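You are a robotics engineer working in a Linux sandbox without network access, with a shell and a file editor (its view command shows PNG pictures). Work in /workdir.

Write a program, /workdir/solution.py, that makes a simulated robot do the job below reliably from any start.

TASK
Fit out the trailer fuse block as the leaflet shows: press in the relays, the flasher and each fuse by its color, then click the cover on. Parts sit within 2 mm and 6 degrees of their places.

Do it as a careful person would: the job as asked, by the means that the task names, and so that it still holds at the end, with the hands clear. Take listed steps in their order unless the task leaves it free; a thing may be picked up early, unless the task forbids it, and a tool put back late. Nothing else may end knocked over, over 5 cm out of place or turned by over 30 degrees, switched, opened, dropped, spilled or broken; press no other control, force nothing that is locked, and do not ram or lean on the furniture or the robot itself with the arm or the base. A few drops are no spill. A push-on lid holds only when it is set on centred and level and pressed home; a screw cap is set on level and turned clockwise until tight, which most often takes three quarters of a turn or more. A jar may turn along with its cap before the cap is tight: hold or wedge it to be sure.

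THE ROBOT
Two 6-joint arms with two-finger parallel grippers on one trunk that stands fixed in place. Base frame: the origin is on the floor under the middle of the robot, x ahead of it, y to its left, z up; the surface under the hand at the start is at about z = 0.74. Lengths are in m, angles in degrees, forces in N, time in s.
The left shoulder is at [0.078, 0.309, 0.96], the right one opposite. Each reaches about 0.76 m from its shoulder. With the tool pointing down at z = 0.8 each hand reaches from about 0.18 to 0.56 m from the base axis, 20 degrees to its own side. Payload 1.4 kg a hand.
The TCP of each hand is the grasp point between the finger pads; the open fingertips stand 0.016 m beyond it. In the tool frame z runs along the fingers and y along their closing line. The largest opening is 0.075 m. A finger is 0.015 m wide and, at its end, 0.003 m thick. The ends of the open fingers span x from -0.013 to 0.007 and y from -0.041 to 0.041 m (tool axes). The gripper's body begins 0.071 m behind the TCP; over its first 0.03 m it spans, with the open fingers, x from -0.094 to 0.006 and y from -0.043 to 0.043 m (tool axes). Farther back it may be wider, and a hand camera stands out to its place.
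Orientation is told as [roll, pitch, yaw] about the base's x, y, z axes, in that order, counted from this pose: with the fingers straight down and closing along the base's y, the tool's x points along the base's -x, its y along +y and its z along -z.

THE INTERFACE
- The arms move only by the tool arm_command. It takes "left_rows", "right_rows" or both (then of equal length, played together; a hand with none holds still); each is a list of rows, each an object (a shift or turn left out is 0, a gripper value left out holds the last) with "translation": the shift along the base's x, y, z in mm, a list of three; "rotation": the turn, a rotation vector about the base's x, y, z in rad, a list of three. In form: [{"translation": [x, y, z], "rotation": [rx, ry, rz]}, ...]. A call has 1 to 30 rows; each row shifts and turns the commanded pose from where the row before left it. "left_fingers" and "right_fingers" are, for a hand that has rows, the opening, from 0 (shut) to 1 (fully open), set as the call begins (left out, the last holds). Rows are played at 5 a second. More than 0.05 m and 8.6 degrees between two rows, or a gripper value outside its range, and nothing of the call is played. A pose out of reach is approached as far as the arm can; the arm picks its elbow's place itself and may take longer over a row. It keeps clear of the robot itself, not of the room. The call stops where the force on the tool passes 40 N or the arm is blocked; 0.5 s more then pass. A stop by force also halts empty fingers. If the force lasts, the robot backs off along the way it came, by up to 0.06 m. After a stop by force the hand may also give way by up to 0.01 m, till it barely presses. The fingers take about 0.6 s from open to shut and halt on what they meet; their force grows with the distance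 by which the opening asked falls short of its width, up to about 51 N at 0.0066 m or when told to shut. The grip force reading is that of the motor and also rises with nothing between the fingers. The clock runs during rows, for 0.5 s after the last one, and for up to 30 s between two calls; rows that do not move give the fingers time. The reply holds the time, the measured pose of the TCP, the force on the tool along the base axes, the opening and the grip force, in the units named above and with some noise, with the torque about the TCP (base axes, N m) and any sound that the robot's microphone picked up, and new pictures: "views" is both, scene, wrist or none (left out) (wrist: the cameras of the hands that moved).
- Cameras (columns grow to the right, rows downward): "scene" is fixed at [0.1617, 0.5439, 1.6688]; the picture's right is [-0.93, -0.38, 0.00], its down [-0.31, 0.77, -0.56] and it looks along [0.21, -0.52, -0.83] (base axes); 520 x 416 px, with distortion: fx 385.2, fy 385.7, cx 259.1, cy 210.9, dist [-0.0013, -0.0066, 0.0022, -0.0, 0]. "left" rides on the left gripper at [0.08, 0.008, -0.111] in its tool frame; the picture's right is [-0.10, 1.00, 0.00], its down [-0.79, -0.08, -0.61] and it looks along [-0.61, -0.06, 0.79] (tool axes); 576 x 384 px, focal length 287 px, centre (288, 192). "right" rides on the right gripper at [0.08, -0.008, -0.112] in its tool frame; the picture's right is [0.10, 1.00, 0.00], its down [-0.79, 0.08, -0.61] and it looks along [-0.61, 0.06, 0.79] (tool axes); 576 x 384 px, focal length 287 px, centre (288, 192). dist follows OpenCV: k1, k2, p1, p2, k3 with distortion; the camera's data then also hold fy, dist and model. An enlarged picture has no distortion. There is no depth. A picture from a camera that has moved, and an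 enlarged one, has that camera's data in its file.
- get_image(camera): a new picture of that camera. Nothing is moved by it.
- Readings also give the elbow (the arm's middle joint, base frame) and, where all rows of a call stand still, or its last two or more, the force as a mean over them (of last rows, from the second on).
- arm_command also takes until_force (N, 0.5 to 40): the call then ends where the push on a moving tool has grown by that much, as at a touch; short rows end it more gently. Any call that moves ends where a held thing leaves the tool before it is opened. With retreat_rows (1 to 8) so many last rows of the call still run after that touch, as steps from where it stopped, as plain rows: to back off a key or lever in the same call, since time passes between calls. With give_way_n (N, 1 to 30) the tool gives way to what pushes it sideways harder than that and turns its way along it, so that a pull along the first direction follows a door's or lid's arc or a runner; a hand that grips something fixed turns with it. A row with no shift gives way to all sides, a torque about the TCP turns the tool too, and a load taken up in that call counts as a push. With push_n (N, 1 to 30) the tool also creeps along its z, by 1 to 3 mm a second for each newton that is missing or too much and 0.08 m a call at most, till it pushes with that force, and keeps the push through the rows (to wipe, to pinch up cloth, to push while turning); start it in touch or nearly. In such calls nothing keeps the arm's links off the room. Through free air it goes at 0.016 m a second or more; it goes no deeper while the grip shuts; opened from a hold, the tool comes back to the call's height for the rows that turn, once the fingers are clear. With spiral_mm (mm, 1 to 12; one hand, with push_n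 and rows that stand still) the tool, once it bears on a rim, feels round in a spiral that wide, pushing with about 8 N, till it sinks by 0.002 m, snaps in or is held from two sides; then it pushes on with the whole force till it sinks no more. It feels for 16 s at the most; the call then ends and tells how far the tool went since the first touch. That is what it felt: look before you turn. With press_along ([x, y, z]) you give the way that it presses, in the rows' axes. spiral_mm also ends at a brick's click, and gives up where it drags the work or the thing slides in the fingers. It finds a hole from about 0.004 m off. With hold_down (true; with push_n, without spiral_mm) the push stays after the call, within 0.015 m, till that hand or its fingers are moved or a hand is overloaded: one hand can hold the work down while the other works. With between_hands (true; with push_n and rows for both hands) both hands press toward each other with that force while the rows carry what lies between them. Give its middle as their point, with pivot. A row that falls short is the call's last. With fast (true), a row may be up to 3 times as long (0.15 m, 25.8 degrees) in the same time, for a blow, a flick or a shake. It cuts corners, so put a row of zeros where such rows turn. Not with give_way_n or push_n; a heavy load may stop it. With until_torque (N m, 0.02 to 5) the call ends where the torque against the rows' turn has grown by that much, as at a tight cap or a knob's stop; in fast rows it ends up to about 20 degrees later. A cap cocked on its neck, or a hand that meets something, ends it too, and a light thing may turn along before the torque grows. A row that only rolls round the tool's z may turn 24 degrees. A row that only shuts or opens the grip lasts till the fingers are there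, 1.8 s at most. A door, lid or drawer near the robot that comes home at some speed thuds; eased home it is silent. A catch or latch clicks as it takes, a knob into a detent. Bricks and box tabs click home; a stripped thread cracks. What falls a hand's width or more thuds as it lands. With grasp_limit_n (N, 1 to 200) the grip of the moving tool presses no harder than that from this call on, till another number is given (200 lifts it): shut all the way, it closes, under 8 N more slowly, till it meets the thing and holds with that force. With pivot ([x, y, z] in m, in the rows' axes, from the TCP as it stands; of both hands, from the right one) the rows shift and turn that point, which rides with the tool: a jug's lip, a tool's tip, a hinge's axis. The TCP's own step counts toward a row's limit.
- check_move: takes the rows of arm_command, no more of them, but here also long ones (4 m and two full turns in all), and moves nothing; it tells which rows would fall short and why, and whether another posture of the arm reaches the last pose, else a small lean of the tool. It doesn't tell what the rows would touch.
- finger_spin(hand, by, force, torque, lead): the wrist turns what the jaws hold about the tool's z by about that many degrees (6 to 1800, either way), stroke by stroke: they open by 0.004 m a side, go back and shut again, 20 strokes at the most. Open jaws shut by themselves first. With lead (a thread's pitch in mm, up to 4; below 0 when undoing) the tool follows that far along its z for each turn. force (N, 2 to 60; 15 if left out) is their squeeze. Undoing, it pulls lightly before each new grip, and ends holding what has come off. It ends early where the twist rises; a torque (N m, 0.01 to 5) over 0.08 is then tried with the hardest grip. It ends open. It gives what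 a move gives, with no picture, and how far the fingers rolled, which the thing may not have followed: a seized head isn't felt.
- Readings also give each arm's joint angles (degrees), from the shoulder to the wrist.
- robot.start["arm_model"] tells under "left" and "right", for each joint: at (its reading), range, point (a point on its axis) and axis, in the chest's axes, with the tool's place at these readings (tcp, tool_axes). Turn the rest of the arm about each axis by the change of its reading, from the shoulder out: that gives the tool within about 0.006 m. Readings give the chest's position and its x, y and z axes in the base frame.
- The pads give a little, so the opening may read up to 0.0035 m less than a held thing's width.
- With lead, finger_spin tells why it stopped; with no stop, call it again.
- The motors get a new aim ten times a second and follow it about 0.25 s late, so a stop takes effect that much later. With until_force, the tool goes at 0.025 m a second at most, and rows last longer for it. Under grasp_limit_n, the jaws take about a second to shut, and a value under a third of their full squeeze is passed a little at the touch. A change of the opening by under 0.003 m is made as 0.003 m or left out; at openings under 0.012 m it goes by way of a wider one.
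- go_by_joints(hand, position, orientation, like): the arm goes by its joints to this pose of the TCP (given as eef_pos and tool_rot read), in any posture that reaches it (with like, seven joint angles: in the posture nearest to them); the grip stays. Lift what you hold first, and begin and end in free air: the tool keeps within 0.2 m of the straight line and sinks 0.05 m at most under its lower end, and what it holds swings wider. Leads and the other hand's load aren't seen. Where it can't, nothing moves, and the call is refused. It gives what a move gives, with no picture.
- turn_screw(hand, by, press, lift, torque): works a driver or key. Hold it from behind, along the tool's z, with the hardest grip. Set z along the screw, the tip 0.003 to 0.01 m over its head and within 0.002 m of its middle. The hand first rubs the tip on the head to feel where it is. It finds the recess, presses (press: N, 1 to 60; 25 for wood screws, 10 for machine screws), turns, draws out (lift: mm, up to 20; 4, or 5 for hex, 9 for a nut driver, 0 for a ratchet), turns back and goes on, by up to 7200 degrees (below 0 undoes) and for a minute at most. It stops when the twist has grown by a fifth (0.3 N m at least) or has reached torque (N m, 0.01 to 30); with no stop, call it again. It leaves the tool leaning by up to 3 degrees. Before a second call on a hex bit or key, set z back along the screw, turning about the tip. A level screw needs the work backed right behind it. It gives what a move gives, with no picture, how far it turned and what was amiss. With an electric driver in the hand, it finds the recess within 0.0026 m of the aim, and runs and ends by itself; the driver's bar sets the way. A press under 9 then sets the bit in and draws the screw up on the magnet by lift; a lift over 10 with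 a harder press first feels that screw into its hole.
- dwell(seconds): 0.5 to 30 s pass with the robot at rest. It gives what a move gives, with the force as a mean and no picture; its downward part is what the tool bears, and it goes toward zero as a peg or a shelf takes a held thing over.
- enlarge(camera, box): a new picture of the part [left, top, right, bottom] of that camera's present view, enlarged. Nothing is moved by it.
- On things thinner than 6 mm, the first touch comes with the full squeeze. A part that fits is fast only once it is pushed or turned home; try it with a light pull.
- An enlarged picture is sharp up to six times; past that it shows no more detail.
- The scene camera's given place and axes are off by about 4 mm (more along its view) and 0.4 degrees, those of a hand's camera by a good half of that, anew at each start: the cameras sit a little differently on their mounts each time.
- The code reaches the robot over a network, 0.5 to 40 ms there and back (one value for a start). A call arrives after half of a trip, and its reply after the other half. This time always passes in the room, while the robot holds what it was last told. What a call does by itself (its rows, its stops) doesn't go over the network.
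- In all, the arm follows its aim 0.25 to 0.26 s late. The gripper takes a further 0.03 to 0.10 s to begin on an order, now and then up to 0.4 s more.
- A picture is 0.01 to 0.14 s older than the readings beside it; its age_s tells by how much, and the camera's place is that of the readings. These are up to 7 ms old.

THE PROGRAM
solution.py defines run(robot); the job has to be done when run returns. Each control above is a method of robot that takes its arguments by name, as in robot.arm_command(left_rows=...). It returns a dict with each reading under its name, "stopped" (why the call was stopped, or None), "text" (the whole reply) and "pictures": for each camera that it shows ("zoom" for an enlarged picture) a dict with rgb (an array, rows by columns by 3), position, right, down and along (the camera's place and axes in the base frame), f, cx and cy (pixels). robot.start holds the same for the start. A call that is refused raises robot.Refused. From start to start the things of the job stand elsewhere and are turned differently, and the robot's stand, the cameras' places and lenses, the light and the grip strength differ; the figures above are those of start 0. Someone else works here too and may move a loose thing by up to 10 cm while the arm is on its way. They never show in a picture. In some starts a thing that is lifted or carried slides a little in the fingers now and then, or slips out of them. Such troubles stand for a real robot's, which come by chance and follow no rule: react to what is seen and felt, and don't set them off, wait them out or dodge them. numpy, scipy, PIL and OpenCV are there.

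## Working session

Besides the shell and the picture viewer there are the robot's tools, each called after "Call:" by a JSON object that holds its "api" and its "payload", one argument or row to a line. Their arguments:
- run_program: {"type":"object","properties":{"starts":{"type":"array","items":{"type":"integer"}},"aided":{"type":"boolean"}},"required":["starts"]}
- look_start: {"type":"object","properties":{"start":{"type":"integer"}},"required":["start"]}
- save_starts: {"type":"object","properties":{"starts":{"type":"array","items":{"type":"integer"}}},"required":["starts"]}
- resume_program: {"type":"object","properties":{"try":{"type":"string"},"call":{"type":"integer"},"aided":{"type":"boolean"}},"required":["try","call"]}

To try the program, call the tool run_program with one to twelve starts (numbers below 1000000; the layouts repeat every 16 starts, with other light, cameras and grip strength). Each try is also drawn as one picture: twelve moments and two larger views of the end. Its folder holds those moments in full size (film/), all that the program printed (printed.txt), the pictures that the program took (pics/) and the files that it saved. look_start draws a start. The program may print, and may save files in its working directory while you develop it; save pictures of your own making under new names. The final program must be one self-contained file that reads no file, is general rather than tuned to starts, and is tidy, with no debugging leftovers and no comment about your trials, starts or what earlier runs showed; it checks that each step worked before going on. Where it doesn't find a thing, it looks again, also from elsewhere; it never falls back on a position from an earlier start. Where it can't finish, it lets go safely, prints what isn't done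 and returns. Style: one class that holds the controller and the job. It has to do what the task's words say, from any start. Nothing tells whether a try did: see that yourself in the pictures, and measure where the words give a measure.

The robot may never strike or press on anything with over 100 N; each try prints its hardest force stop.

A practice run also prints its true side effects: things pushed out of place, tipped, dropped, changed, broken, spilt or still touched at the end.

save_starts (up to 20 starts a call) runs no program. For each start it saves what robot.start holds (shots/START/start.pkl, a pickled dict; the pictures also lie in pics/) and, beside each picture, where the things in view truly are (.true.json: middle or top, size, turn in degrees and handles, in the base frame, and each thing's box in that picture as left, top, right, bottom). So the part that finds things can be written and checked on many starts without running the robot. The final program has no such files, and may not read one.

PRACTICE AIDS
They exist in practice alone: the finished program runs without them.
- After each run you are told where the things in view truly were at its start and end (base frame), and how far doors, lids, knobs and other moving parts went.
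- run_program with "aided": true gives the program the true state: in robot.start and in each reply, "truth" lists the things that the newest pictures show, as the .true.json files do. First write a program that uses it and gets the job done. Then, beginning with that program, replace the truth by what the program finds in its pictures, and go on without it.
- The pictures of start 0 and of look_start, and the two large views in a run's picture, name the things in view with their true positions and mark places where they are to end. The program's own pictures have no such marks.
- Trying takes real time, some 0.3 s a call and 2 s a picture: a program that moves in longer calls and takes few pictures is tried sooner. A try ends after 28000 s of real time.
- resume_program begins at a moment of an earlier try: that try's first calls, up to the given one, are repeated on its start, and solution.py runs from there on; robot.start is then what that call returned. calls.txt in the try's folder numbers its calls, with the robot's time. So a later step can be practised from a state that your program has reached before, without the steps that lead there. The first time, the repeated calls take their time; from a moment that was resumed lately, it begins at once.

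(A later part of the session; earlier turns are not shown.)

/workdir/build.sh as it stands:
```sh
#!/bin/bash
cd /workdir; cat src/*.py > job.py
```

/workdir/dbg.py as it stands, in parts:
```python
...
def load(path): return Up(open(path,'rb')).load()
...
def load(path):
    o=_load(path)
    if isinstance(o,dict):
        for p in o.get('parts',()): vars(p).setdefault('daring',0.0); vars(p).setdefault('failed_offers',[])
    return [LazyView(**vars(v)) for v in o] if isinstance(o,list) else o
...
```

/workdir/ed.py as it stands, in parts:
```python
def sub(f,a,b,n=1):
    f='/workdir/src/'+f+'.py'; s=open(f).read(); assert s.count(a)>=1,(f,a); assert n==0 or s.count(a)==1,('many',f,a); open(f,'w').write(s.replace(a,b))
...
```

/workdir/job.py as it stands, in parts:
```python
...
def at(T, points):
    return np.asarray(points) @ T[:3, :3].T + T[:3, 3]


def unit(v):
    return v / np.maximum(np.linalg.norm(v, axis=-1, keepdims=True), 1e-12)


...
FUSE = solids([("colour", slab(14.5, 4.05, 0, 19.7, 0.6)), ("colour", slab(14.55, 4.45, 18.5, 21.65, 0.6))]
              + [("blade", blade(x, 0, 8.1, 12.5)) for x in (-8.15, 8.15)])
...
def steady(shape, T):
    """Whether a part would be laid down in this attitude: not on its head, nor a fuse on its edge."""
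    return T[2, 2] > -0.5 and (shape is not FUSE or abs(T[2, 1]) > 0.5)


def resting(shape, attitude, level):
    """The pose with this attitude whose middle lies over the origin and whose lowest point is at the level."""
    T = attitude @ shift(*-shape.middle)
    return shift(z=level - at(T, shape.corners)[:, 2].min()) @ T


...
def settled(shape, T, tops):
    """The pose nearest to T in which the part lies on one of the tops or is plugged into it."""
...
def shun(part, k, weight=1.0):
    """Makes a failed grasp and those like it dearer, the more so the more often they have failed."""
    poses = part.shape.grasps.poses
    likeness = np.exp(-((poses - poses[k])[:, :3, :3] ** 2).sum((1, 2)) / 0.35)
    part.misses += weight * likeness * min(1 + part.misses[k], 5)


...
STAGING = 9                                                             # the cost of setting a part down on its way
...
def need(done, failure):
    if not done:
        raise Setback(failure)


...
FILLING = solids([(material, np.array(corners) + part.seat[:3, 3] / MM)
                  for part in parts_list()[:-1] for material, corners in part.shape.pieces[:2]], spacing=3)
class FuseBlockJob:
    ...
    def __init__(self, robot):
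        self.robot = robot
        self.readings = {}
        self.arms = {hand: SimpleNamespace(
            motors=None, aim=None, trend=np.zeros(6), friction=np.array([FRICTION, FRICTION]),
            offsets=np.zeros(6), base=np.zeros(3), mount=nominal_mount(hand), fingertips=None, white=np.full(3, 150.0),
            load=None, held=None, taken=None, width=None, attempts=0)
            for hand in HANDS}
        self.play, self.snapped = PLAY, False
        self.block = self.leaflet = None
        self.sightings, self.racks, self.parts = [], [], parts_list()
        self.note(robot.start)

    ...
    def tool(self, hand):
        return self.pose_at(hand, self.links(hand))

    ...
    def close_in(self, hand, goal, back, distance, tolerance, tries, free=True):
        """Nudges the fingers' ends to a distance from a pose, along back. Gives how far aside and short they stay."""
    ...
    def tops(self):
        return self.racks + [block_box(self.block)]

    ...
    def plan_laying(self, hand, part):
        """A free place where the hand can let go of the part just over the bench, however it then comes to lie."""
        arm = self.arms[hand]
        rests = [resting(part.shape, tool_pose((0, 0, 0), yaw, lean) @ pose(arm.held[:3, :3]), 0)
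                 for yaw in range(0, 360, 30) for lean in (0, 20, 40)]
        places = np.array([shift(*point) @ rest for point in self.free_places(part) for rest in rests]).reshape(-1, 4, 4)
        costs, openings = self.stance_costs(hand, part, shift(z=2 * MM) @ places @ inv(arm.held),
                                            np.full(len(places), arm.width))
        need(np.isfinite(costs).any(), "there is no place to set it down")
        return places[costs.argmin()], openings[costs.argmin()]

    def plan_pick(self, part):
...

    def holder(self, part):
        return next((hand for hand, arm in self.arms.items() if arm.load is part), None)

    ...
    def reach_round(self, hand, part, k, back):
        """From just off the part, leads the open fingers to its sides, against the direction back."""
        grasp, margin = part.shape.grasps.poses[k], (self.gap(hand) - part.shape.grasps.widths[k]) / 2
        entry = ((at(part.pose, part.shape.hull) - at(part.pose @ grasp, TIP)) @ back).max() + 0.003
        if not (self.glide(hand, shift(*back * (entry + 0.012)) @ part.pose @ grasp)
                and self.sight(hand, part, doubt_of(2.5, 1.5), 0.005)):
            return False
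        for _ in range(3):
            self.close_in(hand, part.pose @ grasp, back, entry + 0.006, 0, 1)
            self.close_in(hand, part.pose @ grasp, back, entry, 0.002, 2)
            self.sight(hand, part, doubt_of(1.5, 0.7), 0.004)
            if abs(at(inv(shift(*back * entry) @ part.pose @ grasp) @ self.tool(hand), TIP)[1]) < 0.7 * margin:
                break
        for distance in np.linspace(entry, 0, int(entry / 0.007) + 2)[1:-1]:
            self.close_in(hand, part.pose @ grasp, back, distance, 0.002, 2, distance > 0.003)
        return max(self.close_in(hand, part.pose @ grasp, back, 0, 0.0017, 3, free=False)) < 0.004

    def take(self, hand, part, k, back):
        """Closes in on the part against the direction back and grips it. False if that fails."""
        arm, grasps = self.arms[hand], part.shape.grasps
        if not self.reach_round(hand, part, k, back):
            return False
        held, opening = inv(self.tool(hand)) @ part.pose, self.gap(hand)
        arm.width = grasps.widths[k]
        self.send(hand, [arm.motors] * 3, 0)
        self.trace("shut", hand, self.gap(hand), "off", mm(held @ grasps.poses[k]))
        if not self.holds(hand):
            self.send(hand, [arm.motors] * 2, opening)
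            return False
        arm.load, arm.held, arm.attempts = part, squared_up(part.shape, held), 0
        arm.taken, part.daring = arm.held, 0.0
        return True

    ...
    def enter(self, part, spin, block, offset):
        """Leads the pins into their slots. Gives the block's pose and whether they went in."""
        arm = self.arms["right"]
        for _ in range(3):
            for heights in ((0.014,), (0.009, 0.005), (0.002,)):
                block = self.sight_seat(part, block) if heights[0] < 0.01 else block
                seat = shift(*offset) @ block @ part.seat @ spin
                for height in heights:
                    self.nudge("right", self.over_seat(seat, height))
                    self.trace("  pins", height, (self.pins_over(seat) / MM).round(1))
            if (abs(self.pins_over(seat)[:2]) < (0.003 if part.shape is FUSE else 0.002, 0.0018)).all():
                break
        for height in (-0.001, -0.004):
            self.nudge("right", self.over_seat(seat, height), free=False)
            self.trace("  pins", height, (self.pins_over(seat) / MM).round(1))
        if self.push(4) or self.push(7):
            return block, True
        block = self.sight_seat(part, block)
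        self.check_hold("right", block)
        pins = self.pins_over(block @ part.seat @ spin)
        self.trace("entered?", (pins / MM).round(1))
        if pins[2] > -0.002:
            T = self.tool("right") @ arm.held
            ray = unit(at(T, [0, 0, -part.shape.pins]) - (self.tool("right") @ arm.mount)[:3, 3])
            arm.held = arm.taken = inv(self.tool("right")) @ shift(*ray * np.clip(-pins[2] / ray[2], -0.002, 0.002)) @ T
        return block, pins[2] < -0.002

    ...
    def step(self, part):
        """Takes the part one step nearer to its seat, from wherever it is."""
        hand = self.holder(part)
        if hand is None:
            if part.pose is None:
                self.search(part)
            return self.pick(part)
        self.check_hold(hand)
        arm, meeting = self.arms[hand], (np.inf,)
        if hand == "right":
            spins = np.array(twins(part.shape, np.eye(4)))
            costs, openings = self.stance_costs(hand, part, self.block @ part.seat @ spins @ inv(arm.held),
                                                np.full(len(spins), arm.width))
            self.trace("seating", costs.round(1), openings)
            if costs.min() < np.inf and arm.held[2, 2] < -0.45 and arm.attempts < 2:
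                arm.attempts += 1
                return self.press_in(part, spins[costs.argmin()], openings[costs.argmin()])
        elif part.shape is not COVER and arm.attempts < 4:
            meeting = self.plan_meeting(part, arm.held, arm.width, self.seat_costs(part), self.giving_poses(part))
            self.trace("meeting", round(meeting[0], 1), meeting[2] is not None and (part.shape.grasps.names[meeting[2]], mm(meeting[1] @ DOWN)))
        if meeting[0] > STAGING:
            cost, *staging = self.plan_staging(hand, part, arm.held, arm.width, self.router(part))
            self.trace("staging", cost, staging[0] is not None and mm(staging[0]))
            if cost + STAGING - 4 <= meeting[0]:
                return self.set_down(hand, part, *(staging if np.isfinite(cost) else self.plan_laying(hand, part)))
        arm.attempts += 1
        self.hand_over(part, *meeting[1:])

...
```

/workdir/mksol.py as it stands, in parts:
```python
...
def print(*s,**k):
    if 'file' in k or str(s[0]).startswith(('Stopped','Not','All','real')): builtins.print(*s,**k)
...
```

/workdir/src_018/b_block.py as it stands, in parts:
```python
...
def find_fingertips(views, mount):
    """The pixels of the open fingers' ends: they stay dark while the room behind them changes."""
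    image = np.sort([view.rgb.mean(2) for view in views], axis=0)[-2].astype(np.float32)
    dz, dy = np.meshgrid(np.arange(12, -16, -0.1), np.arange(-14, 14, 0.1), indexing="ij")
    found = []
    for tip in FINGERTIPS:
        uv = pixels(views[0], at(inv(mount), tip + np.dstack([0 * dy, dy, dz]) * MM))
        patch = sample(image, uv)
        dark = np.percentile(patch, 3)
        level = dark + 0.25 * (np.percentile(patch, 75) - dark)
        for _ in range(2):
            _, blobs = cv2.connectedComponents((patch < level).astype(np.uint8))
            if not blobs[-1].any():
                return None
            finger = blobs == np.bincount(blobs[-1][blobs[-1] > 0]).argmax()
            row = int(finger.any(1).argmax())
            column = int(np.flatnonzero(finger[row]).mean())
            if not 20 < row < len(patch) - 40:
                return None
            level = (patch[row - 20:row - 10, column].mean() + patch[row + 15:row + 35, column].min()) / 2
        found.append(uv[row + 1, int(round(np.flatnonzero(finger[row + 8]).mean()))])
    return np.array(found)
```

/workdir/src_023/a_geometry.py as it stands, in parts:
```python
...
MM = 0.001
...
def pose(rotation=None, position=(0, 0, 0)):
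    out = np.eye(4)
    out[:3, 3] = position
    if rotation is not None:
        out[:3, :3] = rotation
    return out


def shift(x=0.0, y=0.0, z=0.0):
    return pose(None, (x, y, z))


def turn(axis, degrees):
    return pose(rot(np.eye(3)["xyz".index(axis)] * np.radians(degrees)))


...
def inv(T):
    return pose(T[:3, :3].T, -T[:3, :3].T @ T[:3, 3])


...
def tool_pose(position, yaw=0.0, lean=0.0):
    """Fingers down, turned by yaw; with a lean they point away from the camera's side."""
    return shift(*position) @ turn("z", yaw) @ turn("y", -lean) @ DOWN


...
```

View /workdir/v/a.png

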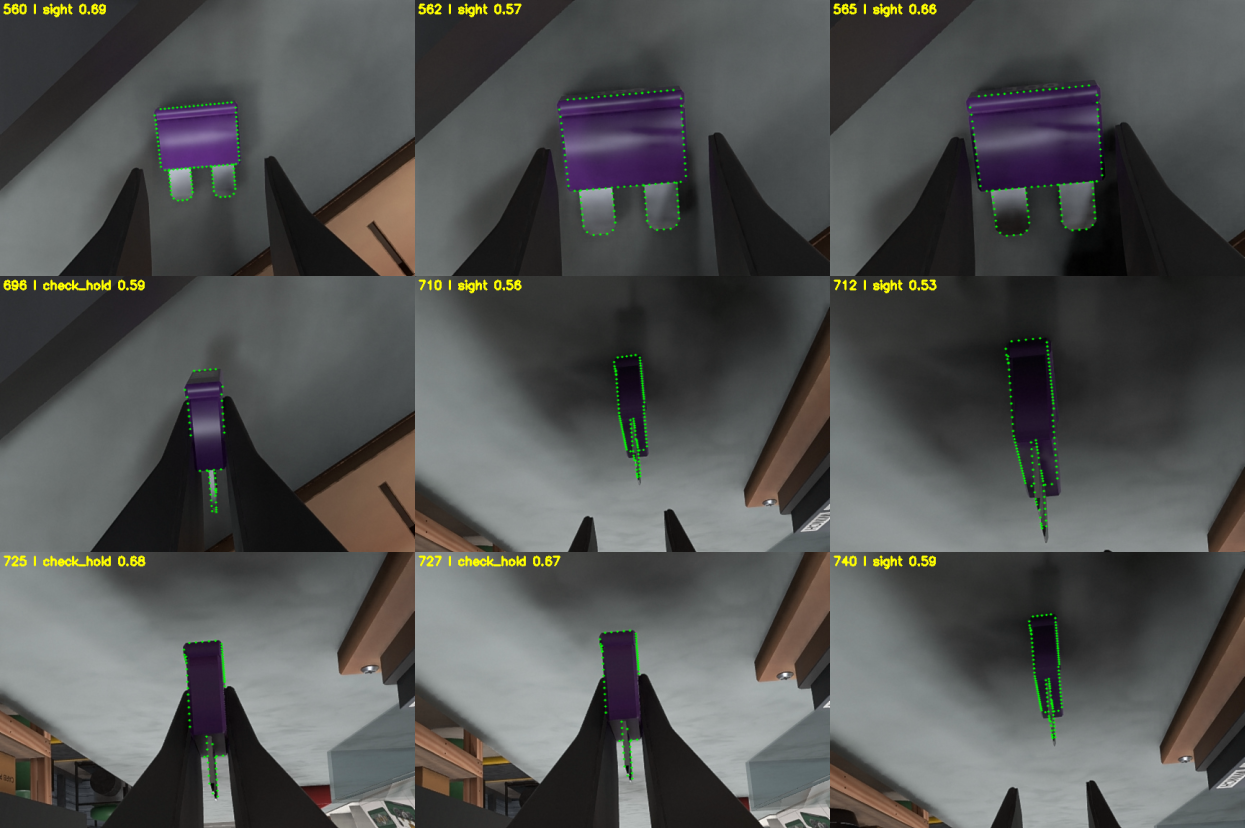

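```bash
cd /workdir && cat src/c_room.py src/d_parts.py; sed -n 1,80p dbg.py; sed -n 560,572p runs/031_start108/calls.txt | cut -c1-400
```

```text
# ---------------------------------------------------------------- room for the hands

def box(T, size):
    return SimpleNamespace(pose=T, inverse=inv(T), half=np.asarray(size, float) / 2, top=T[2, 3] + size[2] / 2)


def shape_box(shape, T):
    low, high = shape.corners.min(0), shape.corners.max(0)
    return box(T @ shift(*(low + high) / 2), high - low)


def block_box(block):
    return box(block @ shift(z=-BLOCK_HEIGHT), (0.113, 0.219, 2 * BLOCK_HEIGHT))


def box_distance(one, points):
    out = abs(at(one.inverse, points)) - one.half
    return np.linalg.norm(np.maximum(out, 0), axis=-1) + np.minimum(out.max(-1), 0)


def beside_box(one, point):
    """How far a point is outside a box's footprint; below zero inside."""
    return (abs(at(one.inverse, point)) - one.half)[:2].max()


def finger_balls():
    balls = []
    for z, back in ((14.5, -6), (8, -12), (0, -19), (-10, -29), (-20, -40), (-30, -54), (-40, -71), (-50, -88),
                    (-66, -88)):
        radius = 1.5 + 0.105 * (14.5 - z)
        front = 5 + 0.06 * (16 - z) - radius
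        for x in np.linspace(front, back, int((front - back) / (6 + radius)) + 2):
            balls += [(x, s * radius, z, radius) for s in (-1, 1)]
    return np.array(balls) * MM


FINGER_BALLS = finger_balls()
BODY_BALLS = np.array([(x, y, -86, 16) for x in (-80, -44, -8) for y in (-30, 0, 30)]
                      + [(-44, 0, -120, 34), (-44, 0, -166, 48), (88, 0, -120, 24), (50, 0, -128, 12),
                         (15, 0, -130, 12)]) * MM
LINK_BALLS = 12
TABLE = box(shift(0.5, 0, TABLE_Z - 0.1), (3, 3, 0.2))
CLUTTER = box(shift(z=0.04) @ TABLE.pose, 2 * TABLE.half)       # as high as the parts that haven't been noticed
STAND = [box(shift(0.04, 0, 0.83), (0.26, 0.89, 0.085))] + [box(shift(0.06, y, 0.95), (0.13, 0.12, 0.3))
                                                            for y in (-0.3, 0.3)]
LEAFLET_LEAN = 25


def hand_balls(gap):
    """Balls (x, y, z, radius) in the tool's frame that fill the fingers, the gripper and its camera."""
    return np.vstack([FINGER_BALLS + np.sign(FINGER_BALLS) * [0, gap / 2, 0, 0], BODY_BALLS])


def part_balls(shape):
    points = np.vstack([shape.hull, shape.points[shape.piece == 0][::6]]) if shape is COVER else shape.hull
    return np.c_[points, np.full(len(points), MM)]


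def link_balls(hand, q):
    joints = chain(hand, q)[1]
    return np.array([(*(a + (b - a) * t), 0.05) for a, b in zip(joints[1:4], joints[2:5]) for t in (0.25, 0.5, 0.75, 1)])


def moved(T, balls):
    return np.c_[at(T, balls[:, :3]), balls[:, 3]]


def placed(poses, balls):
    """The centres of the balls for each of a stack of poses."""
    return balls[:, :3] @ poses[:, :3, :3].transpose(0, 2, 1) + poses[:, None, :3, 3]


def ball_distance(first, second):
    return (cdist(first[:, :3], second[:, :3]) - first[:, 3:] - second[:, 3]).min()


def clearances(hand, poses, balls, boxes):
    """For a stack of tool poses, the distance of the hand and the wrist from each box, up to 5 cm."""
    along = poses[:, :3, 2]
    wrist = poses[:, :3, 3] - LINKS[5, 0] * along + LINKS[5, 2] * poses[:, :3, 0]
    across = unit(np.cross([0, 0, 1.0], wrist - SHOULDER * [1, -SIDE[hand], 1]))
    normal = unit(np.cross(along, across))
    motors = np.stack([wrist + 0.06 * normal, wrist - LINKS[3, 0] * np.cross(across, normal)], 1)
    centres, radii = np.concatenate([placed(poses, balls), motors], 1), np.r_[balls[:, 3], 0.04, 0.05]
    out = np.full((len(poses), len(boxes)), 0.05)
    for k, one in enumerate(boxes):
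        near = box_distance(one, poses[:, :3, 3] - 0.11 * along) < 0.25
        out[near, k] = (box_distance(one, centres[near]) - radii).min(1, initial=0.05)
    return out


def clearance(hand, poses, balls, boxes):
    return clearances(hand, poses, balls, boxes).min(1)


def clearance_of(shape, T, boxes):
    """The least distance of a part from the boxes."""
    own = shape_box(shape, T)
    points = at(own.pose, np.mgrid[-1:1:5j, -1:1:9j, -1:1:3j].reshape(3, -1).T * own.half)
    return min(box_distance(one, points).min() for one in boxes)

# ---------------------------------------------------------------- the parts
# A part's frame is the block's when it is seated, with its origin in the middle of the body's underside.

def slab(half_x, half_y, low, high, bevel=0.0, x=0.0):
    """The corners, in mm, of a box with bevelled edges."""
    half = np.array([half_x, half_y, (high - low) / 2])
    return [(x, 0, (high + low) / 2) + signs * (half - bevel * cut)
            for signs in itertools.product((-1, 1), repeat=3) for cut in 1 - np.eye(3)]


def drum(*levels):
    return [(r * np.cos(a), r * np.sin(a), z) for r, z in levels for a in np.arange(32) * np.pi / 16]


def blade(x, y, width, length, crosswise=False):
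    corners = [(s * (width / 2 - cut), t * 0.5, z) for cut, z in ((0, 0), (0, 1.8 - length), (1.45, -length))
               for s in (-1, 1) for t in (-1, 1)]
    return [(x + (b if crosswise else a), y + (a if crosswise else b), z) for a, b, z in corners]


def planes_of(corners):
    return np.unique(ConvexHull(np.array(corners) * MM).equations.round(6), axis=0)


def solids(pieces, spacing=1.5):
    """A shape of convex pieces (material, corners in mm): their planes, and points along their edges."""
    rows, planes = [], []
    for index, (_, corners) in enumerate(pieces):
        hull = ConvexHull(np.unique(np.round(corners, 4), axis=0) * MM)
        planes.append(planes_of(corners))
        for face, corner in itertools.product(range(len(hull.simplices)), range(3)):
            other = hull.neighbors[face, corner]
            first, second = hull.equations[[face, other], :3]
            if other > face and first @ second < 0.9995:
                a, b = hull.points[np.delete(hull.simplices[face], corner)]
                count = int(np.linalg.norm(b - a) / (spacing * MM) + 0.3)
                rows += [np.r_[a + (b - a) * (k + 0.5) / count, unit(b - a), first, second, index] for k in range(count)]
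    rows, corners = np.array(rows), np.vstack([corners for _, corners in pieces]) * MM
    extreme = (corners @ np.array(list(itertools.product((-1, 0.01, 1), repeat=3))).T).argmax(0)
    return SimpleNamespace(points=rows[:, :3], tangents=rows[:, 3:6], faces=rows[:, 6:12].reshape(-1, 2, 3),
                           piece=rows[:, 12].astype(int), planes=planes, pieces=pieces,
                           material=np.array([material for material, _ in pieces]),
                           corners=corners, hull=corners[np.unique(extreme)], pins=-corners[:, 2].min(),
                           middle=np.array([0, 0, corners[:, 2].max() / 2]))


FUSE = solids([("colour", slab(14.5, 4.05, 0, 19.7, 0.6)), ("colour", slab(14.55, 4.45, 18.5, 21.65, 0.6))]
              + [("blade", blade(x, 0, 8.1, 12.5)) for x in (-8.15, 8.15)])
RELAY = solids([("black", slab(14, 14, 0, 26.1, 1.35)), ("white", slab(1.9, 11.8, 26.1, 26.6, x=-10.0)),
                ("blade", blade(8, 0, 6.45, 10.9, True))]
               + [("blade", blade(x, y, 6.45, 10.9)) for x, y in ((-1, -8.4), (-1, 8.4), (-7, 0))])
FLASHER = solids([("black", drum((15.2, 0), (15.2, 3.1))), ("can", drum((15, 3.1), (15, 27), (12, 30)))]
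                 + [("blade", blade(0, y, 6.45, 10.9)) for y in (-6, 6)])
COVER = solids([("glass", slab(55.5, 108.5, -13, 37)), ("black", slab(6.6, 29.8, 37, 59, 1.4))], spacing=3)


def body_of(shape):
    """The planes of a part's largest piece."""
    return shape.planes[int(shape is FLASHER)]


def pierced(planes, points, towards):
    """Whether the rays from the points in the given directions pass through the convex piece."""
    height, rate = points @ planes[:, :3].T + planes[:, 3], towards @ planes[:, :3].T
    meet = -height / np.where(abs(rate) < 1e-9, 1e-9, rate)
    return np.where(rate < 0, meet, 0).max(1) < np.where(rate >= 0, meet, 9).min(1)


def outline(shape, eye, screens=()):
    """The points of the shape's outline that an eye sees, with the edge's direction and its outward normal.

    All is in the shape's frame; screens are the planes of other convex things that may hide it."""
    towards = unit(eye - shape.points)
    facing = (shape.faces * towards[:, None]).sum(2) > 0
    index = np.flatnonzero(facing[:, 0] != facing[:, 1])
    points, tangents, towards, piece = shape.points[index], shape.tangents[index], towards[index], shape.piece[index]
    normals = unit(np.cross(tangents, towards))
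    normals *= np.sign((normals * shape.faces[index].sum(1)).sum(1))[:, None]
    beside, seen = points + normals * 0.3 * MM, np.linalg.norm(np.cross(tangents, towards), axis=1) > 0.3
    for k, planes in enumerate(shape.planes):
        alike = (shape.material[piece] == shape.material[k]) & (piece != k)
        seen &= ~(pierced(planes, points + towards * MM, towards) & (piece != k))
        seen &= ~(pierced(planes, beside + towards * 0.1, -towards) & alike)
    for planes in screens:
        seen &= ~pierced(planes, points + towards * MM, towards)
    return SimpleNamespace(points=points[seen], tangents=tangents[seen], normals=normals[seen], piece=piece[seen],
                           material=shape.material[piece[seen]])


FINGERS = {side: planes_of([(x, side * y, z) for z, front, back, thick in ((16, 5.1, -6.5, 3), (-55, 10, -85, 18))
                            for x in (front, back) for y in (0, thick)]) for side in (-1, 1)}
GRIPPER = planes_of(slab(54, 54, -110, -56, x=-42))
SOCKET = planes_of(slab(40, 40, -20, -0.3))
import sys,time,pickle,traceback,os
sys.path.insert(0,'/workdir')
from job import *
np.set_printoptions(precision=4,suppress=True,linewidth=220)
SHAPES={'FUSE':FUSE,'RELAY':RELAY,'FLASHER':FLASHER,'COVER':COVER,'FILLING':FILLING}
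class Pk(pickle.Pickler):
    def persistent_id(s,o):
        if isinstance(o,SimpleNamespace): return next((k for k,v in SHAPES.items() if v is o),None)
class Up(pickle.Unpickler):
    def persistent_load(s,k): return SHAPES[k]
def dump(o,path):
    with open(path,'wb') as f: Pk(f).dump(o)
def load(path): return Up(open(path,'rb')).load()
class Dbg(FuseBlockJob):
    """development wrapper: trace file, kept views"""
    def __init__(s,robot):
        s.tf=open('trace.txt','w'); s.views=[]; s.t0=time.time(); s.ncall=0
        outer=s
        class Count:
            def __getattr__(self,k):
                v=getattr(robot,k)
                if k in('start','Refused'): return v
                def f(**kw):
                    r=v(**kw); outer.ncall+=1
                    if 'truth' in r: outer.truth=r['truth']
                    return r
                return f
        s.truth=robot.start.get('truth')
        super().__init__(Count())
    def trace(s,*w):
        print('#%d t%.1f'%(s.ncall,s.readings.get('clock',0)),*w,file=s.tf,flush=True)
    def look(s,*a,**k):
        v=super().look(*a,**k); v.call=s.ncall; v.truth=s.truth; f=sys._getframe(1); v.who=f.f_code.co_name if f.f_code.co_name!='look_for' else f.f_back.f_code.co_name; v.shape=getattr(f.f_locals.get('part'),'shape',None); s.views.append(v); s.shrink(s.views[-3:-2],s.views[-32:-31]); return v
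    def shrink(s,old,older):
        for v in old: [vars(v).pop(k,None) for k in('tones','edge_maps')]
        for v in older:
            if hasattr(v,'rgb'): [vars(v).pop(k,None) for k in('tones','edge_maps')]; v.jpg=cv2.imencode('.jpg',v.rgb,[1,97,cv2.IMWRITE_JPEG_SAMPLING_FACTOR,cv2.IMWRITE_JPEG_SAMPLING_FACTOR_444])[1]; del v.rgb
    def state(s):
        return {k:v for k,v in s.__dict__.items() if k not in('robot','tf','views','readings','t0','truth','ncall','charts')}
    def checkpoint(s,name):
        dump(s.state(),f'state_{name}.pkl'); s.trace('CHECKPOINT',name)
    def restore(s,path):
        s.__dict__.update(load(path))
    def dump(s):
        s.shrink([],s.views)
        dump(s.views,'views.pkl'); dump(s.state(),'state_end.pkl')
        print('real %.0f s'%(time.time()-s.t0))
    def go(s,hand,T,**kw): return s.follow(hand,s.swing(hand,s.tool(hand),T),**kw)
def main(body,cls=Dbg):
    def run(robot):
        j=cls(robot)
        try: body(j)
        except Exception: traceback.print_exc(file=sys.stdout); j.trace(traceback.format_exc())
        finally: j.dump()
    return run
def quickcal(j):
    j.go('left',REST['left']); j.find_the_block()
    for h in('right','left'):
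        j.trace('learn',h,j.learn_arm(h),[s.fit.support for s in j.sightings])

def scr(j,v):
    v.screens=[(j.tool(h)@shift(y=s*j.gap(h)/2),FINGERS[s]) for h in HANDS for s in(-1,1)]; return v
def mmdeg(T): return (untwist(T)*np.r_[[1000]*3,[57.3]*3]).round(2)
def st(j,h,tag):
    a=j.arms[h]; r=j.readings
    W=np.r_[j.force(h),r[h+'_ft_torque']]
    j.trace(tag,'lag',(a.aim-a.motors).round(2) if a.aim is not None else None,'tau',(jacobian(h,a.motors).T@W).round(2),'F',W[:3],'gap',j.gap(h),[l for l in r['text'].split('\n') if not l.startswith(('left_','right_','chest','clock')) and 'joints allow' not in l])
import job,builtins
job.print=lambda s: builtins.print(s) if s.startswith(('Stopped','Not','All')) else None

_load=load
class LazyView(SimpleNamespace):
    def __getattr__(s,k):
        if k=='rgb': s.rgb=cv2.imdecode(s.jpg,1); return s.rgb
        raise AttributeError(k)
def load(path):
    o=_load(path)
    if isinstance(o,dict):
        for p in o.get('parts',()): vars(p).setdefault('daring',0.0); vars(p).setdefault('failed_offers',[])
    return [LazyView(**vars(v)) for v in o] if isinstance(o,list) else o
560 655.7 s enlarge
561 657.3 s arm_command
562 657.3 s enlarge
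563 658.1 s arm_command
564 659.0 s arm_command
565 659.1 s enlarge
566 659.9 s arm_command
567 660.8 s arm_command
568 661.6 s arm_command
569 662.3 s arm_command
570 663.0 s arm_command
571 664.4 s arm_command
572 668.5 s arm_command
```

```bash
cd /workdir && export OMP_NUM_THREADS=1; cat > t51.py <<'EOF'
# t51.py RUN lo hi : believed vs true middle of the fitted part at each view
from dbg import *
V=load('runs/'+sys.argv[1]+'/views.pkl')
for v in V:
    f=getattr(v,'fit',None)
    if f and v.who in sys.argv[4:] and int(sys.argv[2])<=v.call<=int(sys.argv[3]) and v.shape is not FILLING:
        c=at(f.pose,(v.shape.corners.max(0)+v.shape.corners.min(0))/2)
        ts=[t for t in v.truth if 'leaflet' not in t['name']]
        if not ts: continue
        t=min(ts,key=lambda t:np.linalg.norm(np.array(t['centre'])-c))
        d=(c-np.array(t['centre']))*1000
        ray=unit(c-v.camera[:3,3])
        print(v.call,v.hand[0],v.who,t['name'][:5],'r%.2f'%f.rating,'true',t['centre'],'err',d.round(1),'along %.1f'%(d@ray),'ray',ray.round(2),'q',v.motors.round(0))
EOF
python3 t51.py 031_start108 100 700 sight identify | cut -c1-200; grep calibrated runs/031_start108/trace.txt | tail -1
```

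```text
100 l sight cube  r0.42 true [0.345, 0.187, 0.758] err [-0.7  3.3 -3.6] along 1.5 ray [ 0.47 -0.33 -0.82] q [ 28.  18. 125.  26.  98. -17.]
102 l sight cube  r0.48 true [0.345, 0.187, 0.758] err [-2.2  3.3 -2. ] along -1.2 ray [ 0.56 -0.42 -0.71] q [ 26.  14. 136.  10.  94. -18.]
105 l sight cube  r0.49 true [0.345, 0.187, 0.758] err [-2.9  3.2 -2.1] along -1.7 ray [ 0.58 -0.44 -0.69] q [ 26.  14. 138.   6.  93. -18.]
121 r sight cube  r0.66 true [0.346, -0.014, 0.827] err [-3.1  3.8  0.8] along 1.0 ray [ 0.15  0.55 -0.82] q [ 61.   5. 136.   6. 101. -80.]
123 r sight cube  r0.69 true [0.346, -0.014, 0.827] err [-3.9  3.   0.8] along 0.9 ray [ 0.06  0.57 -0.82] q [ 58.   6. 137.   2.  97. -83.]
126 r sight cube  r0.77 true [0.345, -0.014, 0.827] err [-2.5  3.2  1.1] along 1.0 ray [ 0.03  0.59 -0.8 ] q [ 57.   8. 137.  -1.  97. -84.]
181 l sight cube  r0.82 true [0.326, 0.291, 0.754] err [-1.6  3.8 -2.4] along 1.6 ray [-0.18 -0.23 -0.96] q [  19.   10.  140.   29.  102. -105.]
183 l sight cube  r0.74 true [0.326, 0.291, 0.754] err [-1.   3.6 -2.2] along 1.5 ray [-0.18 -0.23 -0.96] q [  20.   13.  140.   27.  103. -104.]
186 l sight cube  r0.74 true [0.326, 0.291, 0.754] err [-1.4  3.5 -2.2] along 1.5 ray [-0.2  -0.24 -0.95] q [  20.   15.  141.   23.  103. -104.]
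199 r sight cube  r0.67 true [0.345, 0.114, 0.833] err [-2.2  2.9  3.1] along 1.9 ray [-0.2   0.9  -0.38] q [ 51.  22. 146. -50.  61. -94.]
201 r sight cube  r0.72 true [0.345, 0.113, 0.833] err [-2.6  3.4  3.3] along 2.5 ray [-0.3   0.88 -0.38] q [ 49.  24. 142. -48.  58. -95.]
205 r sight cube  r0.66 true [0.345, 0.113, 0.833] err [-2.7  3.1  3.4] along 2.4 ray [-0.35  0.86 -0.37] q [ 49.  27. 139. -49.  57. -95.]
248 l sight flash r0.76 true [0.309, -0.008, 0.755] err [-3.9 -0.   0.9] along 0.2 ray [-0.28  0.28 -0.92] q [  66.   45.   86.   64.  110. -116.]
250 l sight flash r0.72 true [0.309, -0.008, 0.755] err [-3.7  0.5  0.9] along 0.5 ray [-0.31  0.27 -0.91] q [  65.   45.   88.   61.  108. -117.]
254 l sight flash r0.73 true [0.309, -0.008, 0.755] err [-4.3  0.1  0.8] along 0.8 ray [-0.34  0.29 -0.89] q [  65.   47.   88.   60.  108. -117.]
271 r sight flash r0.52 true [0.476, 0.111, 0.831] err [-2.4  0.1  2.4] along -2.4 ray [ 0.99  0.1  -0.01] q [ 51.  37. 129. -59. 117.  68.]
273 r sight flash r0.69 true [0.476, 0.111, 0.831] err [-2.2 -0.5  1.6] along -2.3 ray [ 1.    0.05 -0.07] q [ 50.  37. 125. -55. 118.  70.]
277 r sight flash r0.66 true [0.476, 0.111, 0.831] err [-2.4  0.1  1.6] along -2.5 ray [ 1.    0.02 -0.01] q [ 50.  40. 123. -56. 117.  69.]
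324 r sight maxi  r0.76 true [0.213, -0.059, 0.744] err [-3.3  5.5 -0. ] along -0.7 ray [ 0.11 -0.07 -0.99] q [ 36.  18. 136.  25.  67.  89.]
326 r sight maxi  r0.73 true [0.213, -0.059, 0.744] err [-2.9  5.4 -0. ] along -0.8 ray [ 0.13 -0.09 -0.99] q [ 36.  23. 137.  20.  67.  90.]
329 r sight maxi  r0.67 true [0.213, -0.059, 0.744] err [-3.1  4.7 -0.5] along -0.4 ray [ 0.13 -0.11 -0.99] q [ 37.  26. 137.  16.  67.  90.]
353 l sight maxi  r0.70 true [0.276, -0.086, 0.744] err [-4.3  1.6  0.1] along -1.4 ray [ 0.29 -0.04 -0.96] q [54. 60. 56. 70. 84. 51.]
355 l sight maxi  r0.74 true [0.276, -0.086, 0.744] err [-4.1  1.4 -0.3] along -1.0 ray [ 0.29 -0.05 -0.95] q [53. 64. 55. 68. 83. 49.]
358 l sight maxi  r0.74 true [0.276, -0.086, 0.744] err [-4.8  1.4 -0.2] along -1.4 ray [ 0.32 -0.04 -0.95] q [54. 65. 56. 67. 82. 50.]
371 r sight maxi  r0.59 true [0.488, 0.117, 0.833] err [-4.1 -0.2  2.1] along -4.1 ray [ 0.95  0.3  -0.07] q [ 44.  35. 125. -54.  98.  61.]
373 r sight maxi  r0.66 true [0.488, 0.117, 0.833] err [-3.5 -0.2  2.2] along -3.5 ray [ 0.96  0.28 -0.04] q [ 43.  39. 122. -55.  96.  61.]
376 r sight maxi  r0.61 true [0.488, 0.117, 0.832] err [-3.5  0.9  2.7] along -3.2 ray [ 0.97  0.26 -0.01] q [ 43.  42. 119. -56.  95.  61.]
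417 l sight maxi  r0.79 true [0.199, 0.248, 0.744] err [-1.6  5.2 -3.3] along 2.8 ray [ 0.12 -0.05 -0.99] q [ 16.  22. 131.  49.  89.   6.]
419 l sight maxi  r0.79 true [0.199, 0.248, 0.744] err [-1.2  5.  -3.8] along 3.3 ray [ 0.15 -0.05 -0.99] q [ 15.  28. 132.  43.  88.   6.]
422 l sight maxi  r0.73 true [0.199, 0.248, 0.744] err [-1.2  5.1 -3.9] along 3.3 ray [ 0.15 -0.06 -0.99] q [ 15.  30. 132.  39.  89.   6.]
446 l sight maxi  r0.59 true [0.337, 0.28, 0.744] err [-2.8  5.1 -3.6] along 3.2 ray [ 0.38  0.2  -0.9 ] q [  2.  22. 121.  37.  93.  29.]
448 l sight maxi  r0.59 true [0.337, 0.28, 0.744] err [-2.5  5.2 -3.3] along 3.0 ray [ 0.41  0.2  -0.89] q [  1.  27. 121.  34.  92.  28.]
451 l sight maxi  r0.59 true [0.337, 0.28, 0.744] err [-2.8  4.8 -3.5] along 2.9 ray [ 0.42  0.21 -0.88] q [  1.  29. 121.  32.  92.  28.]
462 r sight maxi  r0.45 true [0.483, 0.11, 0.836] err [-1.4  0.2  2.1] along -1.6 ray [ 0.97  0.2  -0.16] q [ 47.  30. 119. -32. 107.  60.]
464 r sight maxi  r0.64 true [0.483, 0.11, 0.836] err [-1.9 -0.1  0.9] along -2.0 ray [ 0.96  0.18 -0.19] q [ 46.  32. 116. -31. 106.  60.]
468 r sight maxi  r0.61 true [0.484, 0.11, 0.836] err [-2.6 -0.8  3. ] along -3.1 ray [ 0.98  0.14 -0.14] q [ 46.  35. 113. -32. 105.  60.]
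510 r sight maxi  r0.70 true [0.265, 0.091, 0.763] err [-2.5  6.9  0.7] along 4.1 ray [-0.06  0.65 -0.76] q [ 62.  34.  95.  29.  79. -25.]
512 r sight maxi  r0.70 true [0.265, 0.091, 0.763] err [-3.1  5.7  1.9] along 2.7 ray [-0.04  0.7  -0.71] q [ 62.  36.  97.  27.  79. -25.]
516 r sight maxi  r0.63 true [0.265, 0.091, 0.763] err [-2.8  5.3  2.3] along 2.6 ray [-0.06  0.74 -0.67] q [ 62.  36.  99.  23.  78. -25.]
560 l sight maxi  r0.69 true [0.196, 0.059, 0.744] err [-2.5  1.6 -4. ] along 3.5 ray [ 0.09 -0.13 -0.99] q [54. 41. 97. 61. 86. 14.]
562 l sight maxi  r0.57 true [0.196, 0.059, 0.744] err [-2.2  1.4 -5.6] along 5.0 ray [ 0.15 -0.14 -0.98] q [55. 45. 99. 57. 87. 16.]
565 l sight maxi  r0.66 true [0.196, 0.059, 0.744] err [-2.3  1.  -6.4] along 5.6 ray [ 0.17 -0.17 -0.97] q [ 56.  46. 100.  53.  87.  15.]
573 l sight maxi  r0.68 true [0.196, 0.059, 0.744] err [-3.   2.3 -4. ] along 3.4 ray [ 0.09 -0.12 -0.99] q [54. 41. 97. 62. 86. 14.]
575 l sight maxi  r0.53 true [0.196, 0.059, 0.744] err [-2.5  1.7 -4.9] along 4.1 ray [ 0.16 -0.14 -0.98] q [56. 44. 99. 57. 87. 16.]
578 l sight maxi  r0.63 true [0.196, 0.059, 0.744] err [-2.1  0.9 -6.2] along 5.5 ray [ 0.17 -0.15 -0.97] q [ 56.  45. 100.  53.  87.  16.]
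586 l sight maxi  r0.66 true [0.196, 0.059, 0.744] err [-2.6  1.8 -3.8] along 3.3 ray [ 0.11 -0.11 -0.99] q [55. 41. 97. 62. 86. 15.]
588 l sight maxi  r0.52 true [0.196, 0.059, 0.744] err [-2.6  1.8 -4.8] along 4.0 ray [ 0.17 -0.14 -0.98] q [56. 44. 99. 56. 87. 17.]
591 l sight maxi  r0.62 true [0.196, 0.059, 0.744] err [-2.1  1.5 -6.4] along 5.6 ray [ 0.18 -0.15 -0.97] q [ 56.  45. 100.  53.  87.  17.]
599 l sight maxi  r0.67 true [0.196, 0.059, 0.744] err [-2.8  2.3 -4. ] along 3.5 ray [ 0.11 -0.11 -0.99] q [55. 41. 97. 62. 86. 15.]
601 l sight maxi  r0.55 true [0.196, 0.059, 0.744] err [-2.2  1.5 -4.7] along 4.1 ray [ 0.16 -0.13 -0.98] q [56. 44. 99. 57. 87. 17.]
604 l sight maxi  r0.63 true [0.196, 0.059, 0.744] err [-2.2  1.5 -6.1] along 5.3 ray [ 0.17 -0.15 -0.97] q [ 55.  45. 100.  53.  87.  17.]
612 l sight maxi  r0.66 true [0.196, 0.059, 0.744] err [-2.6  2.2 -3.9] along 3.3 ray [ 0.11 -0.11 -0.99] q [55. 41. 96. 62. 86. 15.]
614 l sight maxi  r0.56 true [0.196, 0.059, 0.744] err [-2.1  1.6 -6.5] along 5.8 ray [ 0.17 -0.13 -0.98] q [56. 44. 99. 56. 87. 17.]
617 l sight maxi  r0.65 true [0.196, 0.059, 0.744] err [-2.2  1.5 -7. ] along 6.1 ray [ 0.17 -0.17 -0.97] q [ 55.  45. 101.  52.  87.  15.]
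625 l sight maxi  r0.65 true [0.196, 0.059, 0.744] err [-2.8  2.4 -3.7] along 3.2 ray [ 0.1  -0.11 -0.99] q [55. 41. 97. 62. 86. 15.]
627 l sight maxi  r0.53 true [0.196, 0.059, 0.744] err [-1.8  1.3 -5.8] along 5.2 ray [ 0.16 -0.13 -0.98] q [56. 45. 99. 57. 87. 16.]
630 l sight maxi  r0.62 true [0.196, 0.059, 0.744] err [-2.7  1.5 -6.3] along 5.5 ray [ 0.17 -0.16 -0.97] q [ 56.  45. 100.  53.  87.  16.]
638 l sight maxi  r0.68 true [0.196, 0.059, 0.744] err [-2.9  2.4 -3.9] along 3.3 ray [ 0.1  -0.12 -0.99] q [54. 41. 97. 62. 86. 15.]
640 l sight maxi  r0.51 true [0.196, 0.059, 0.744] err [-2.3  1.7 -4.7] along 4.0 ray [ 0.16 -0.14 -0.98] q [56. 45. 99. 57. 87. 17.]
643 l sight maxi  r0.62 true [0.196, 0.059, 0.744] err [-2.1  1.1 -6.4] along 5.7 ray [ 0.18 -0.15 -0.97] q [ 56.  45. 100.  53.  87.  16.]
651 l sight maxi  r0.67 true [0.196, 0.059, 0.744] err [-2.8  2.3 -3.8] along 3.2 ray [ 0.1  -0.11 -0.99] q [55. 42. 96. 63. 86. 15.]
653 l sight maxi  r0.53 true [0.196, 0.059, 0.744] err [-2.1  1.4 -4.8] along 4.1 ray [ 0.17 -0.14 -0.98] q [56. 45. 99. 57. 87. 17.]
656 l sight maxi  r0.64 true [0.196, 0.059, 0.744] err [-2.1  1.8 -6.1] along 5.3 ray [ 0.18 -0.15 -0.97] q [ 55.  46. 100.  53.  87.  16.]
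664 l sight maxi  r0.73 true [0.196, 0.059, 0.744] err [-2.8  1.7 -3.4] along 2.8 ray [ 0.05 -0.2  -0.98] q [ 51.  39. 100.  59.  80.  12.]
666 l sight maxi  r0.51 true [0.196, 0.059, 0.744] err [-2.3  1.1 -5.7] along 5.0 ray [ 0.12 -0.21 -0.97] q [ 52.  43. 102.  53.  79.  14.]
678 l sight maxi  r0.51 true [0.197, 0.06, 0.755] err [-1.5  1.9 -1.8] along 1.4 ray [ 0.13 -0.11 -0.99] q [55. 41. 97. 62. 85. 16.]
680 l sight maxi  r0.68 true [0.197, 0.06, 0.755] err [-3.1  2.1 -1.4] along 0.8 ray [ 0.1  -0.12 -0.99] q [53. 40. 97. 63. 85. 17.]
682 l sight maxi  r0.66 true [0.197, 0.06, 0.755] err [-3.5  2.1 -2. ] along 1.2 ray [ 0.11 -0.15 -0.98] q [53. 41. 99. 60. 84. 16.]
685 l sight maxi  r0.62 true [0.197, 0.06, 0.755] err [-3.6  1.7 -2. ] along 1.3 ray [ 0.11 -0.17 -0.98] q [ 53.  43. 100.  57.  83.  15.]
#42 t59.0 calibrated [ 0.3951 -0.1283  0.7769 -0.6199] rms 0.86 [0.16 0.   0.   0.14 0.08 0.1 ] (array([-0.3, -0.1, -0.3, -0.9, -2.1,  2.6]), array([-0.8,  1.8,  1.4, -1.5,  3. , -1.8])) (array([-0.4, -0.9,  0.5,  1.7,  1.5, -1.1]), array([ 0.8, -1.8,  3.9, -0.4,  0.8, -0.7]))
```

```bash
cd /workdir && cat ed.py && cp -r src src_031 && python3 - <<'EOF'
from ed import *
sub('q_act','''        return max(self.close_in(hand, part.pose @ grasp, back, 0, 0.0017, 3, free=False)) < 0.004
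''','''        for _ in range(2):
            aside, short = self.close_in(hand, part.pose @ grasp, back, 0, 0.0017, 3, free=False)
            sunk = min(short, (settled(part.shape, part.pose, self.tops()) - part.pose)[2, 3])
            if sunk < 0.002 or aside > 0.004 or self.holder(part):
                break
            part.pose = self.sight_shift(hand, part.pose[:3, 3], sunk, 0.008) @ part.pose
        return aside < 0.004 and short < 0.004 + min(part.misses[k], 3) * MM * (not self.holder(part))
''')
sub('q_act','''        """From just off the part, leads the open fingers to its sides, against the direction back."""
''','''        """From just off the part, leads the open fingers to its sides, against the direction back.

        Where the picture puts the part too deep and the fingers meet the top under it, the touch is believed."""
''')
sub('q_act','''    def holder(self, part):''','''    def sight_shift(self, hand, point, rise, most):
        """The shift along the camera's ray, of limited length, that raises a point by so much."""
        ray = unit(point - (self.tool(hand) @ self.arms[hand].mount)[:3, 3])
        return shift(*ray * np.clip(rise / ray[2], -most, most))

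    def holder(self, part):''')
sub('q_act','''            ray = unit(at(T, [0, 0, -part.shape.pins]) - (self.tool("right") @ arm.mount)[:3, 3])
            arm.held = arm.taken = inv(self.tool("right")) @ shift(*ray * np.clip(-pins[2] / ray[2], -0.002, 0.002)) @ T
''','''            T = self.sight_shift("right", at(T, [0, 0, -part.shape.pins]), -pins[2], 0.002) @ T
            arm.held = arm.taken = inv(self.tool("right")) @ T
''')
sub('q_act','''        arm.taken, part.daring = arm.held, 0.0
''','''        arm.taken, arm.grasp, part.daring = arm.held, k, 0.0
''')
sub('m_core','load=None, held=None, taken=None, width=None, attempts=0)','load=None, grasp=None, held=None, taken=None, width=None, attempts=0)')
sub('r_run','''            if cost + STAGING - 4 <= meeting[0]:
''','''            if cost + STAGING - 4 <= meeting[0]:
                shun(part, arm.grasp, 0.3 if np.isfinite(cost) else 2)
''')
sub('f_bench','''    return T[2, 2] > -0.5 and (shape is not FUSE or abs(T[2, 1]) > 0.5)''','''    return abs(T[2, 1]) > 0.5 if shape is FUSE else T[2, 2] > -0.5''')
sub('p_plan','''        """A free place where the hand can let go of the part just over the bench, however it then comes to lie."""''',
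'''        """A free place where the hand can let go of the part just over the bench, best so that it comes to lie flat."""''')
sub('p_plan','''        rests = [resting(part.shape, tool_pose((0, 0, 0), yaw, lean) @ pose(arm.held[:3, :3]), 0)
                 for yaw in range(0, 360, 30) for lean in (0, 20, 40)]
''','''        rests = [resting(part.shape, tool_pose((0, 0, 0), yaw, lean) @ turn("x", roll) @ pose(arm.held[:3, :3]), 0)
                 for yaw in range(0, 360, 30) for lean in (0, 20, 40) for roll in (0, -35, 35)]
''')
sub('p_plan','''        need(np.isfinite(costs).any(), "there is no place to set it down")
''','''        need(np.isfinite(costs).any(), "there is no place to set it down")
        costs += [2 * abs((place @ inv(arm.held))[2, 1]) + 5 * (not steady(part.shape, place)) for place in places]
''')
EOF
./build.sh; grep -n "def tool_pose" -A6 src/a_geometry.py; cat mock.py | head -120
```

```text
def sub(f,a,b,n=1):
    f='/workdir/src/'+f+'.py'; s=open(f).read(); assert s.count(a)>=1,(f,a); assert n==0 or s.count(a)==1,('many',f,a); open(f,'w').write(s.replace(a,b))
def span(f,a,b,new):
    """replaces from the start of a up to the start of b"""
    f='/workdir/src/'+f+'.py'; s=open(f).read(); i=s.index(a); k=s.index(b,i) if b else len(s); open(f,'w').write(s[:i]+new+s[k:])
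86:def tool_pose(position, yaw=0.0, lean=0.0):
87-    """Fingers down, turned by yaw; with a lean they point away from the camera's side."""
88-    return shift(*position) @ turn("z", yaw) @ turn("y", -lean) @ DOWN
89-
90-
91-# ---------------------------------------------------------------- the arms
92-
"""kinematic stand-in: exercises the logic without pictures. usage: mock.py variant layouts..."""
import sys,time,pickle,traceback
import job
from job import *
import t27
np.set_printoptions(precision=4,suppress=True,linewidth=220)
class Rob:
    class Refused(Exception): pass
    def __init__(s,st):
        s.q={h:np.delete(st[h+'_joint angles'],2) for h in HANDS}; s.aim={h:forward(h,s.q[h]) for h in HANDS}; s.gap={h:.075 for h in HANDS}; s.t=0; s.start=s.reply()
    def reply(s,text=''):
        r=dict(stopped=None,text=text,clock=s.t)
        for h in HANDS:
            T=forward(h,s.q[h]); r.update({h+'_eef_pos':T[:3,3],h+'_tool_rot':Rotation.from_matrix((T@DOWN)[:3,:3]).as_euler('xyz',degrees=True),h+'_joint angles':np.insert(s.q[h],2,0),h+'_finger_gap':s.gap[h],h+'_wrist_force':[0,0,0]})
        return r
    def go_by_joints(s,hand,position,orientation):
        s.aim[hand]=pose(Rotation.from_euler('xyz',orientation,degrees=True).as_matrix(),position)@DOWN; return s.reply()
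    def arm_command(s,**k):
        for h in HANDS:
            if h+'_fingers' in k: s.gap[h]=k[h+'_fingers']*.075 or s.j.arms[h].width-.001
            for row in k.get(h+'_rows',[]):
                T=s.aim[h]; s.aim[h]=T=pose(rot(row['rotation'])@T[:3,:3],T[:3,3]+np.array(row['translation'])*MM); a=inverse(h,T); s.t+=.2
                if not joint_room(a)>-.01: return s.reply('falls short')
                F=FRICTION+DRAG*abs(weight_on(h,s.q[h])); s.q[h]=a-np.clip(a-s.q[h],-F,F)
        s.t+=.5; return s.reply()
    def get_image(s,camera): return dict(s.reply(),pictures={k:dict(rgb=np.zeros((384,576,3),np.uint8),f=287,cx=288,cy=192) for k in(camera,'zoom')})
    def enlarge(s,camera,box): return s.get_image(camera)
job.track=lambda v,p,T,d,r: SimpleNamespace(pose=T,rating=.7)
job.recognise=lambda v,p,pt,r: None
class J(FuseBlockJob):
    def trace(s,*w):
        print('t%.0f'%s.robot.t,*w,file=s.tf,flush=True)
        if w[0] in('plan','meeting','staging'): s.log.append(w[0][0]+(('%.0f'%w[2]+w[3][0]) if w[0]=='plan' else '%.0f'%w[1]))
        if w[0] in('SETBACK','stopped'): s.log.append('!'+str(w[2])[:22])
    def sight_seat(s,p,b): return s.block
    def push(s,f,w=0): return f>=13
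    def search(s,p):
        p.n=getattr(p,'n',0)+1
        if p.n>2: raise LookupError('lost')
        p.pose=p.was
    def pick(s,p): p.was=p.pose; super().pick(p)
    def fit(s,p): s.log.append('| '+p.name[:3]); super().fit(p)
    def get_ready(s):
        for h in HANDS: s.follow(h,s.swing(h,s.tool(h),REST[h]))
if __name__=='__main__':
  var=int(sys.argv[1])
  for L in map(int,sys.argv[2:]):
    f=t27.fake(L); r=Rob(f.robot.start); j=J(r); r.j=j; j.tf=open(f'v/mock{L}.txt','w'); j.log=[]
    j.block,j.leaflet,j.racks,j.parts=f.block,f.leaflet,f.racks,f.parts
    for p in j.parts: p.pose=p.all[var%len(p.all)]
    t0=time.time()
    import io,contextlib
    o=io.StringIO()
    try:
        with contextlib.redirect_stdout(o): j.run()
    except Exception: traceback.print_exc()
    print(L,*j.log,o.getvalue().splitlines()[-1:],'sim %.0f real %.0f'%(r.t,time.time()-t0),flush=True)
```

```bash
cd /workdir && ls runs/031_start108 | head -40; grep CHECKPOINT runs/031_start108/trace.txt; cat mksol.py; cat sol_full.py; export OMP_NUM_THREADS=1; python3 mock.py 0 12 2>&1 | cut -c1-900
```

```text
calls.txt
film
film.png
pics
printed.txt
solution.py
state_bench.pkl
state_cal.pkl
state_end.pkl
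state_flasher.pkl
state_green.pkl
state_left.pkl
state_red.pkl
state_right.pkl
state_yellow.pkl
trace.txt
views.pkl
#42 t59.0 CHECKPOINT cal
#98 t134.5 CHECKPOINT bench
#179 t217.0 CHECKPOINT left
#245 t292.7 CHECKPOINT right
#318 t378.4 CHECKPOINT flasher
#415 t500.5 CHECKPOINT red
#508 t603.3 CHECKPOINT green
#557 t643.0 CHECKPOINT yellow
"""self-contained tracing build -> solution.py"""
import subprocess,re
subprocess.run('./build.sh',shell=True)
d=open('dbg.py').read(); d=d[d.index('np.set_printoptions'):d.index('def quickcal')].replace("def load(path): return Up(open(path,'rb')).load()\n",'')
d=re.sub(r"    def restore.*\n.*\n",'',d)
f=open('sol_full.py').read(); f=f[f.index('class Full'):]
open('solution.py','w').write(open('job.py').read()+'\nimport sys,time,pickle,traceback,builtins\n'+d+'''
def print(*s,**k):
    if 'file' in k or str(s[0]).startswith(('Stopped','Not','All','real')): builtins.print(*s,**k)
'''+f)
import sys; sys.path.insert(0,'/workdir')
from dbg import *
class Full(Dbg):
    def learn_bench(s):
        s.checkpoint('cal'); super().learn_bench(); s.checkpoint('bench')
    def fit(s,p):
        if not p.seated: super().fit(p); s.checkpoint(p.name.split()[0]); 
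run=main(lambda j:j.run(),Full)
12 | lef p4l m2 | rig p19l minf s4 p4l m2 | fla p6l m2 | red p2r | gre pinfr !no grasp reaches it p14l minf s4 p4l m2 | yel p5l m2 | pur pinfr !no grasp reaches it pinfr !no grasp reaches it p15l minf s4 p4l m2 | blu p10l minf s4 p4l m2 | ora pinfr !no grasp reaches it p14r s4 p4l m2 | cov p1r ['All parts are pressed in and the cover is on.'] sim 568 real 145
```

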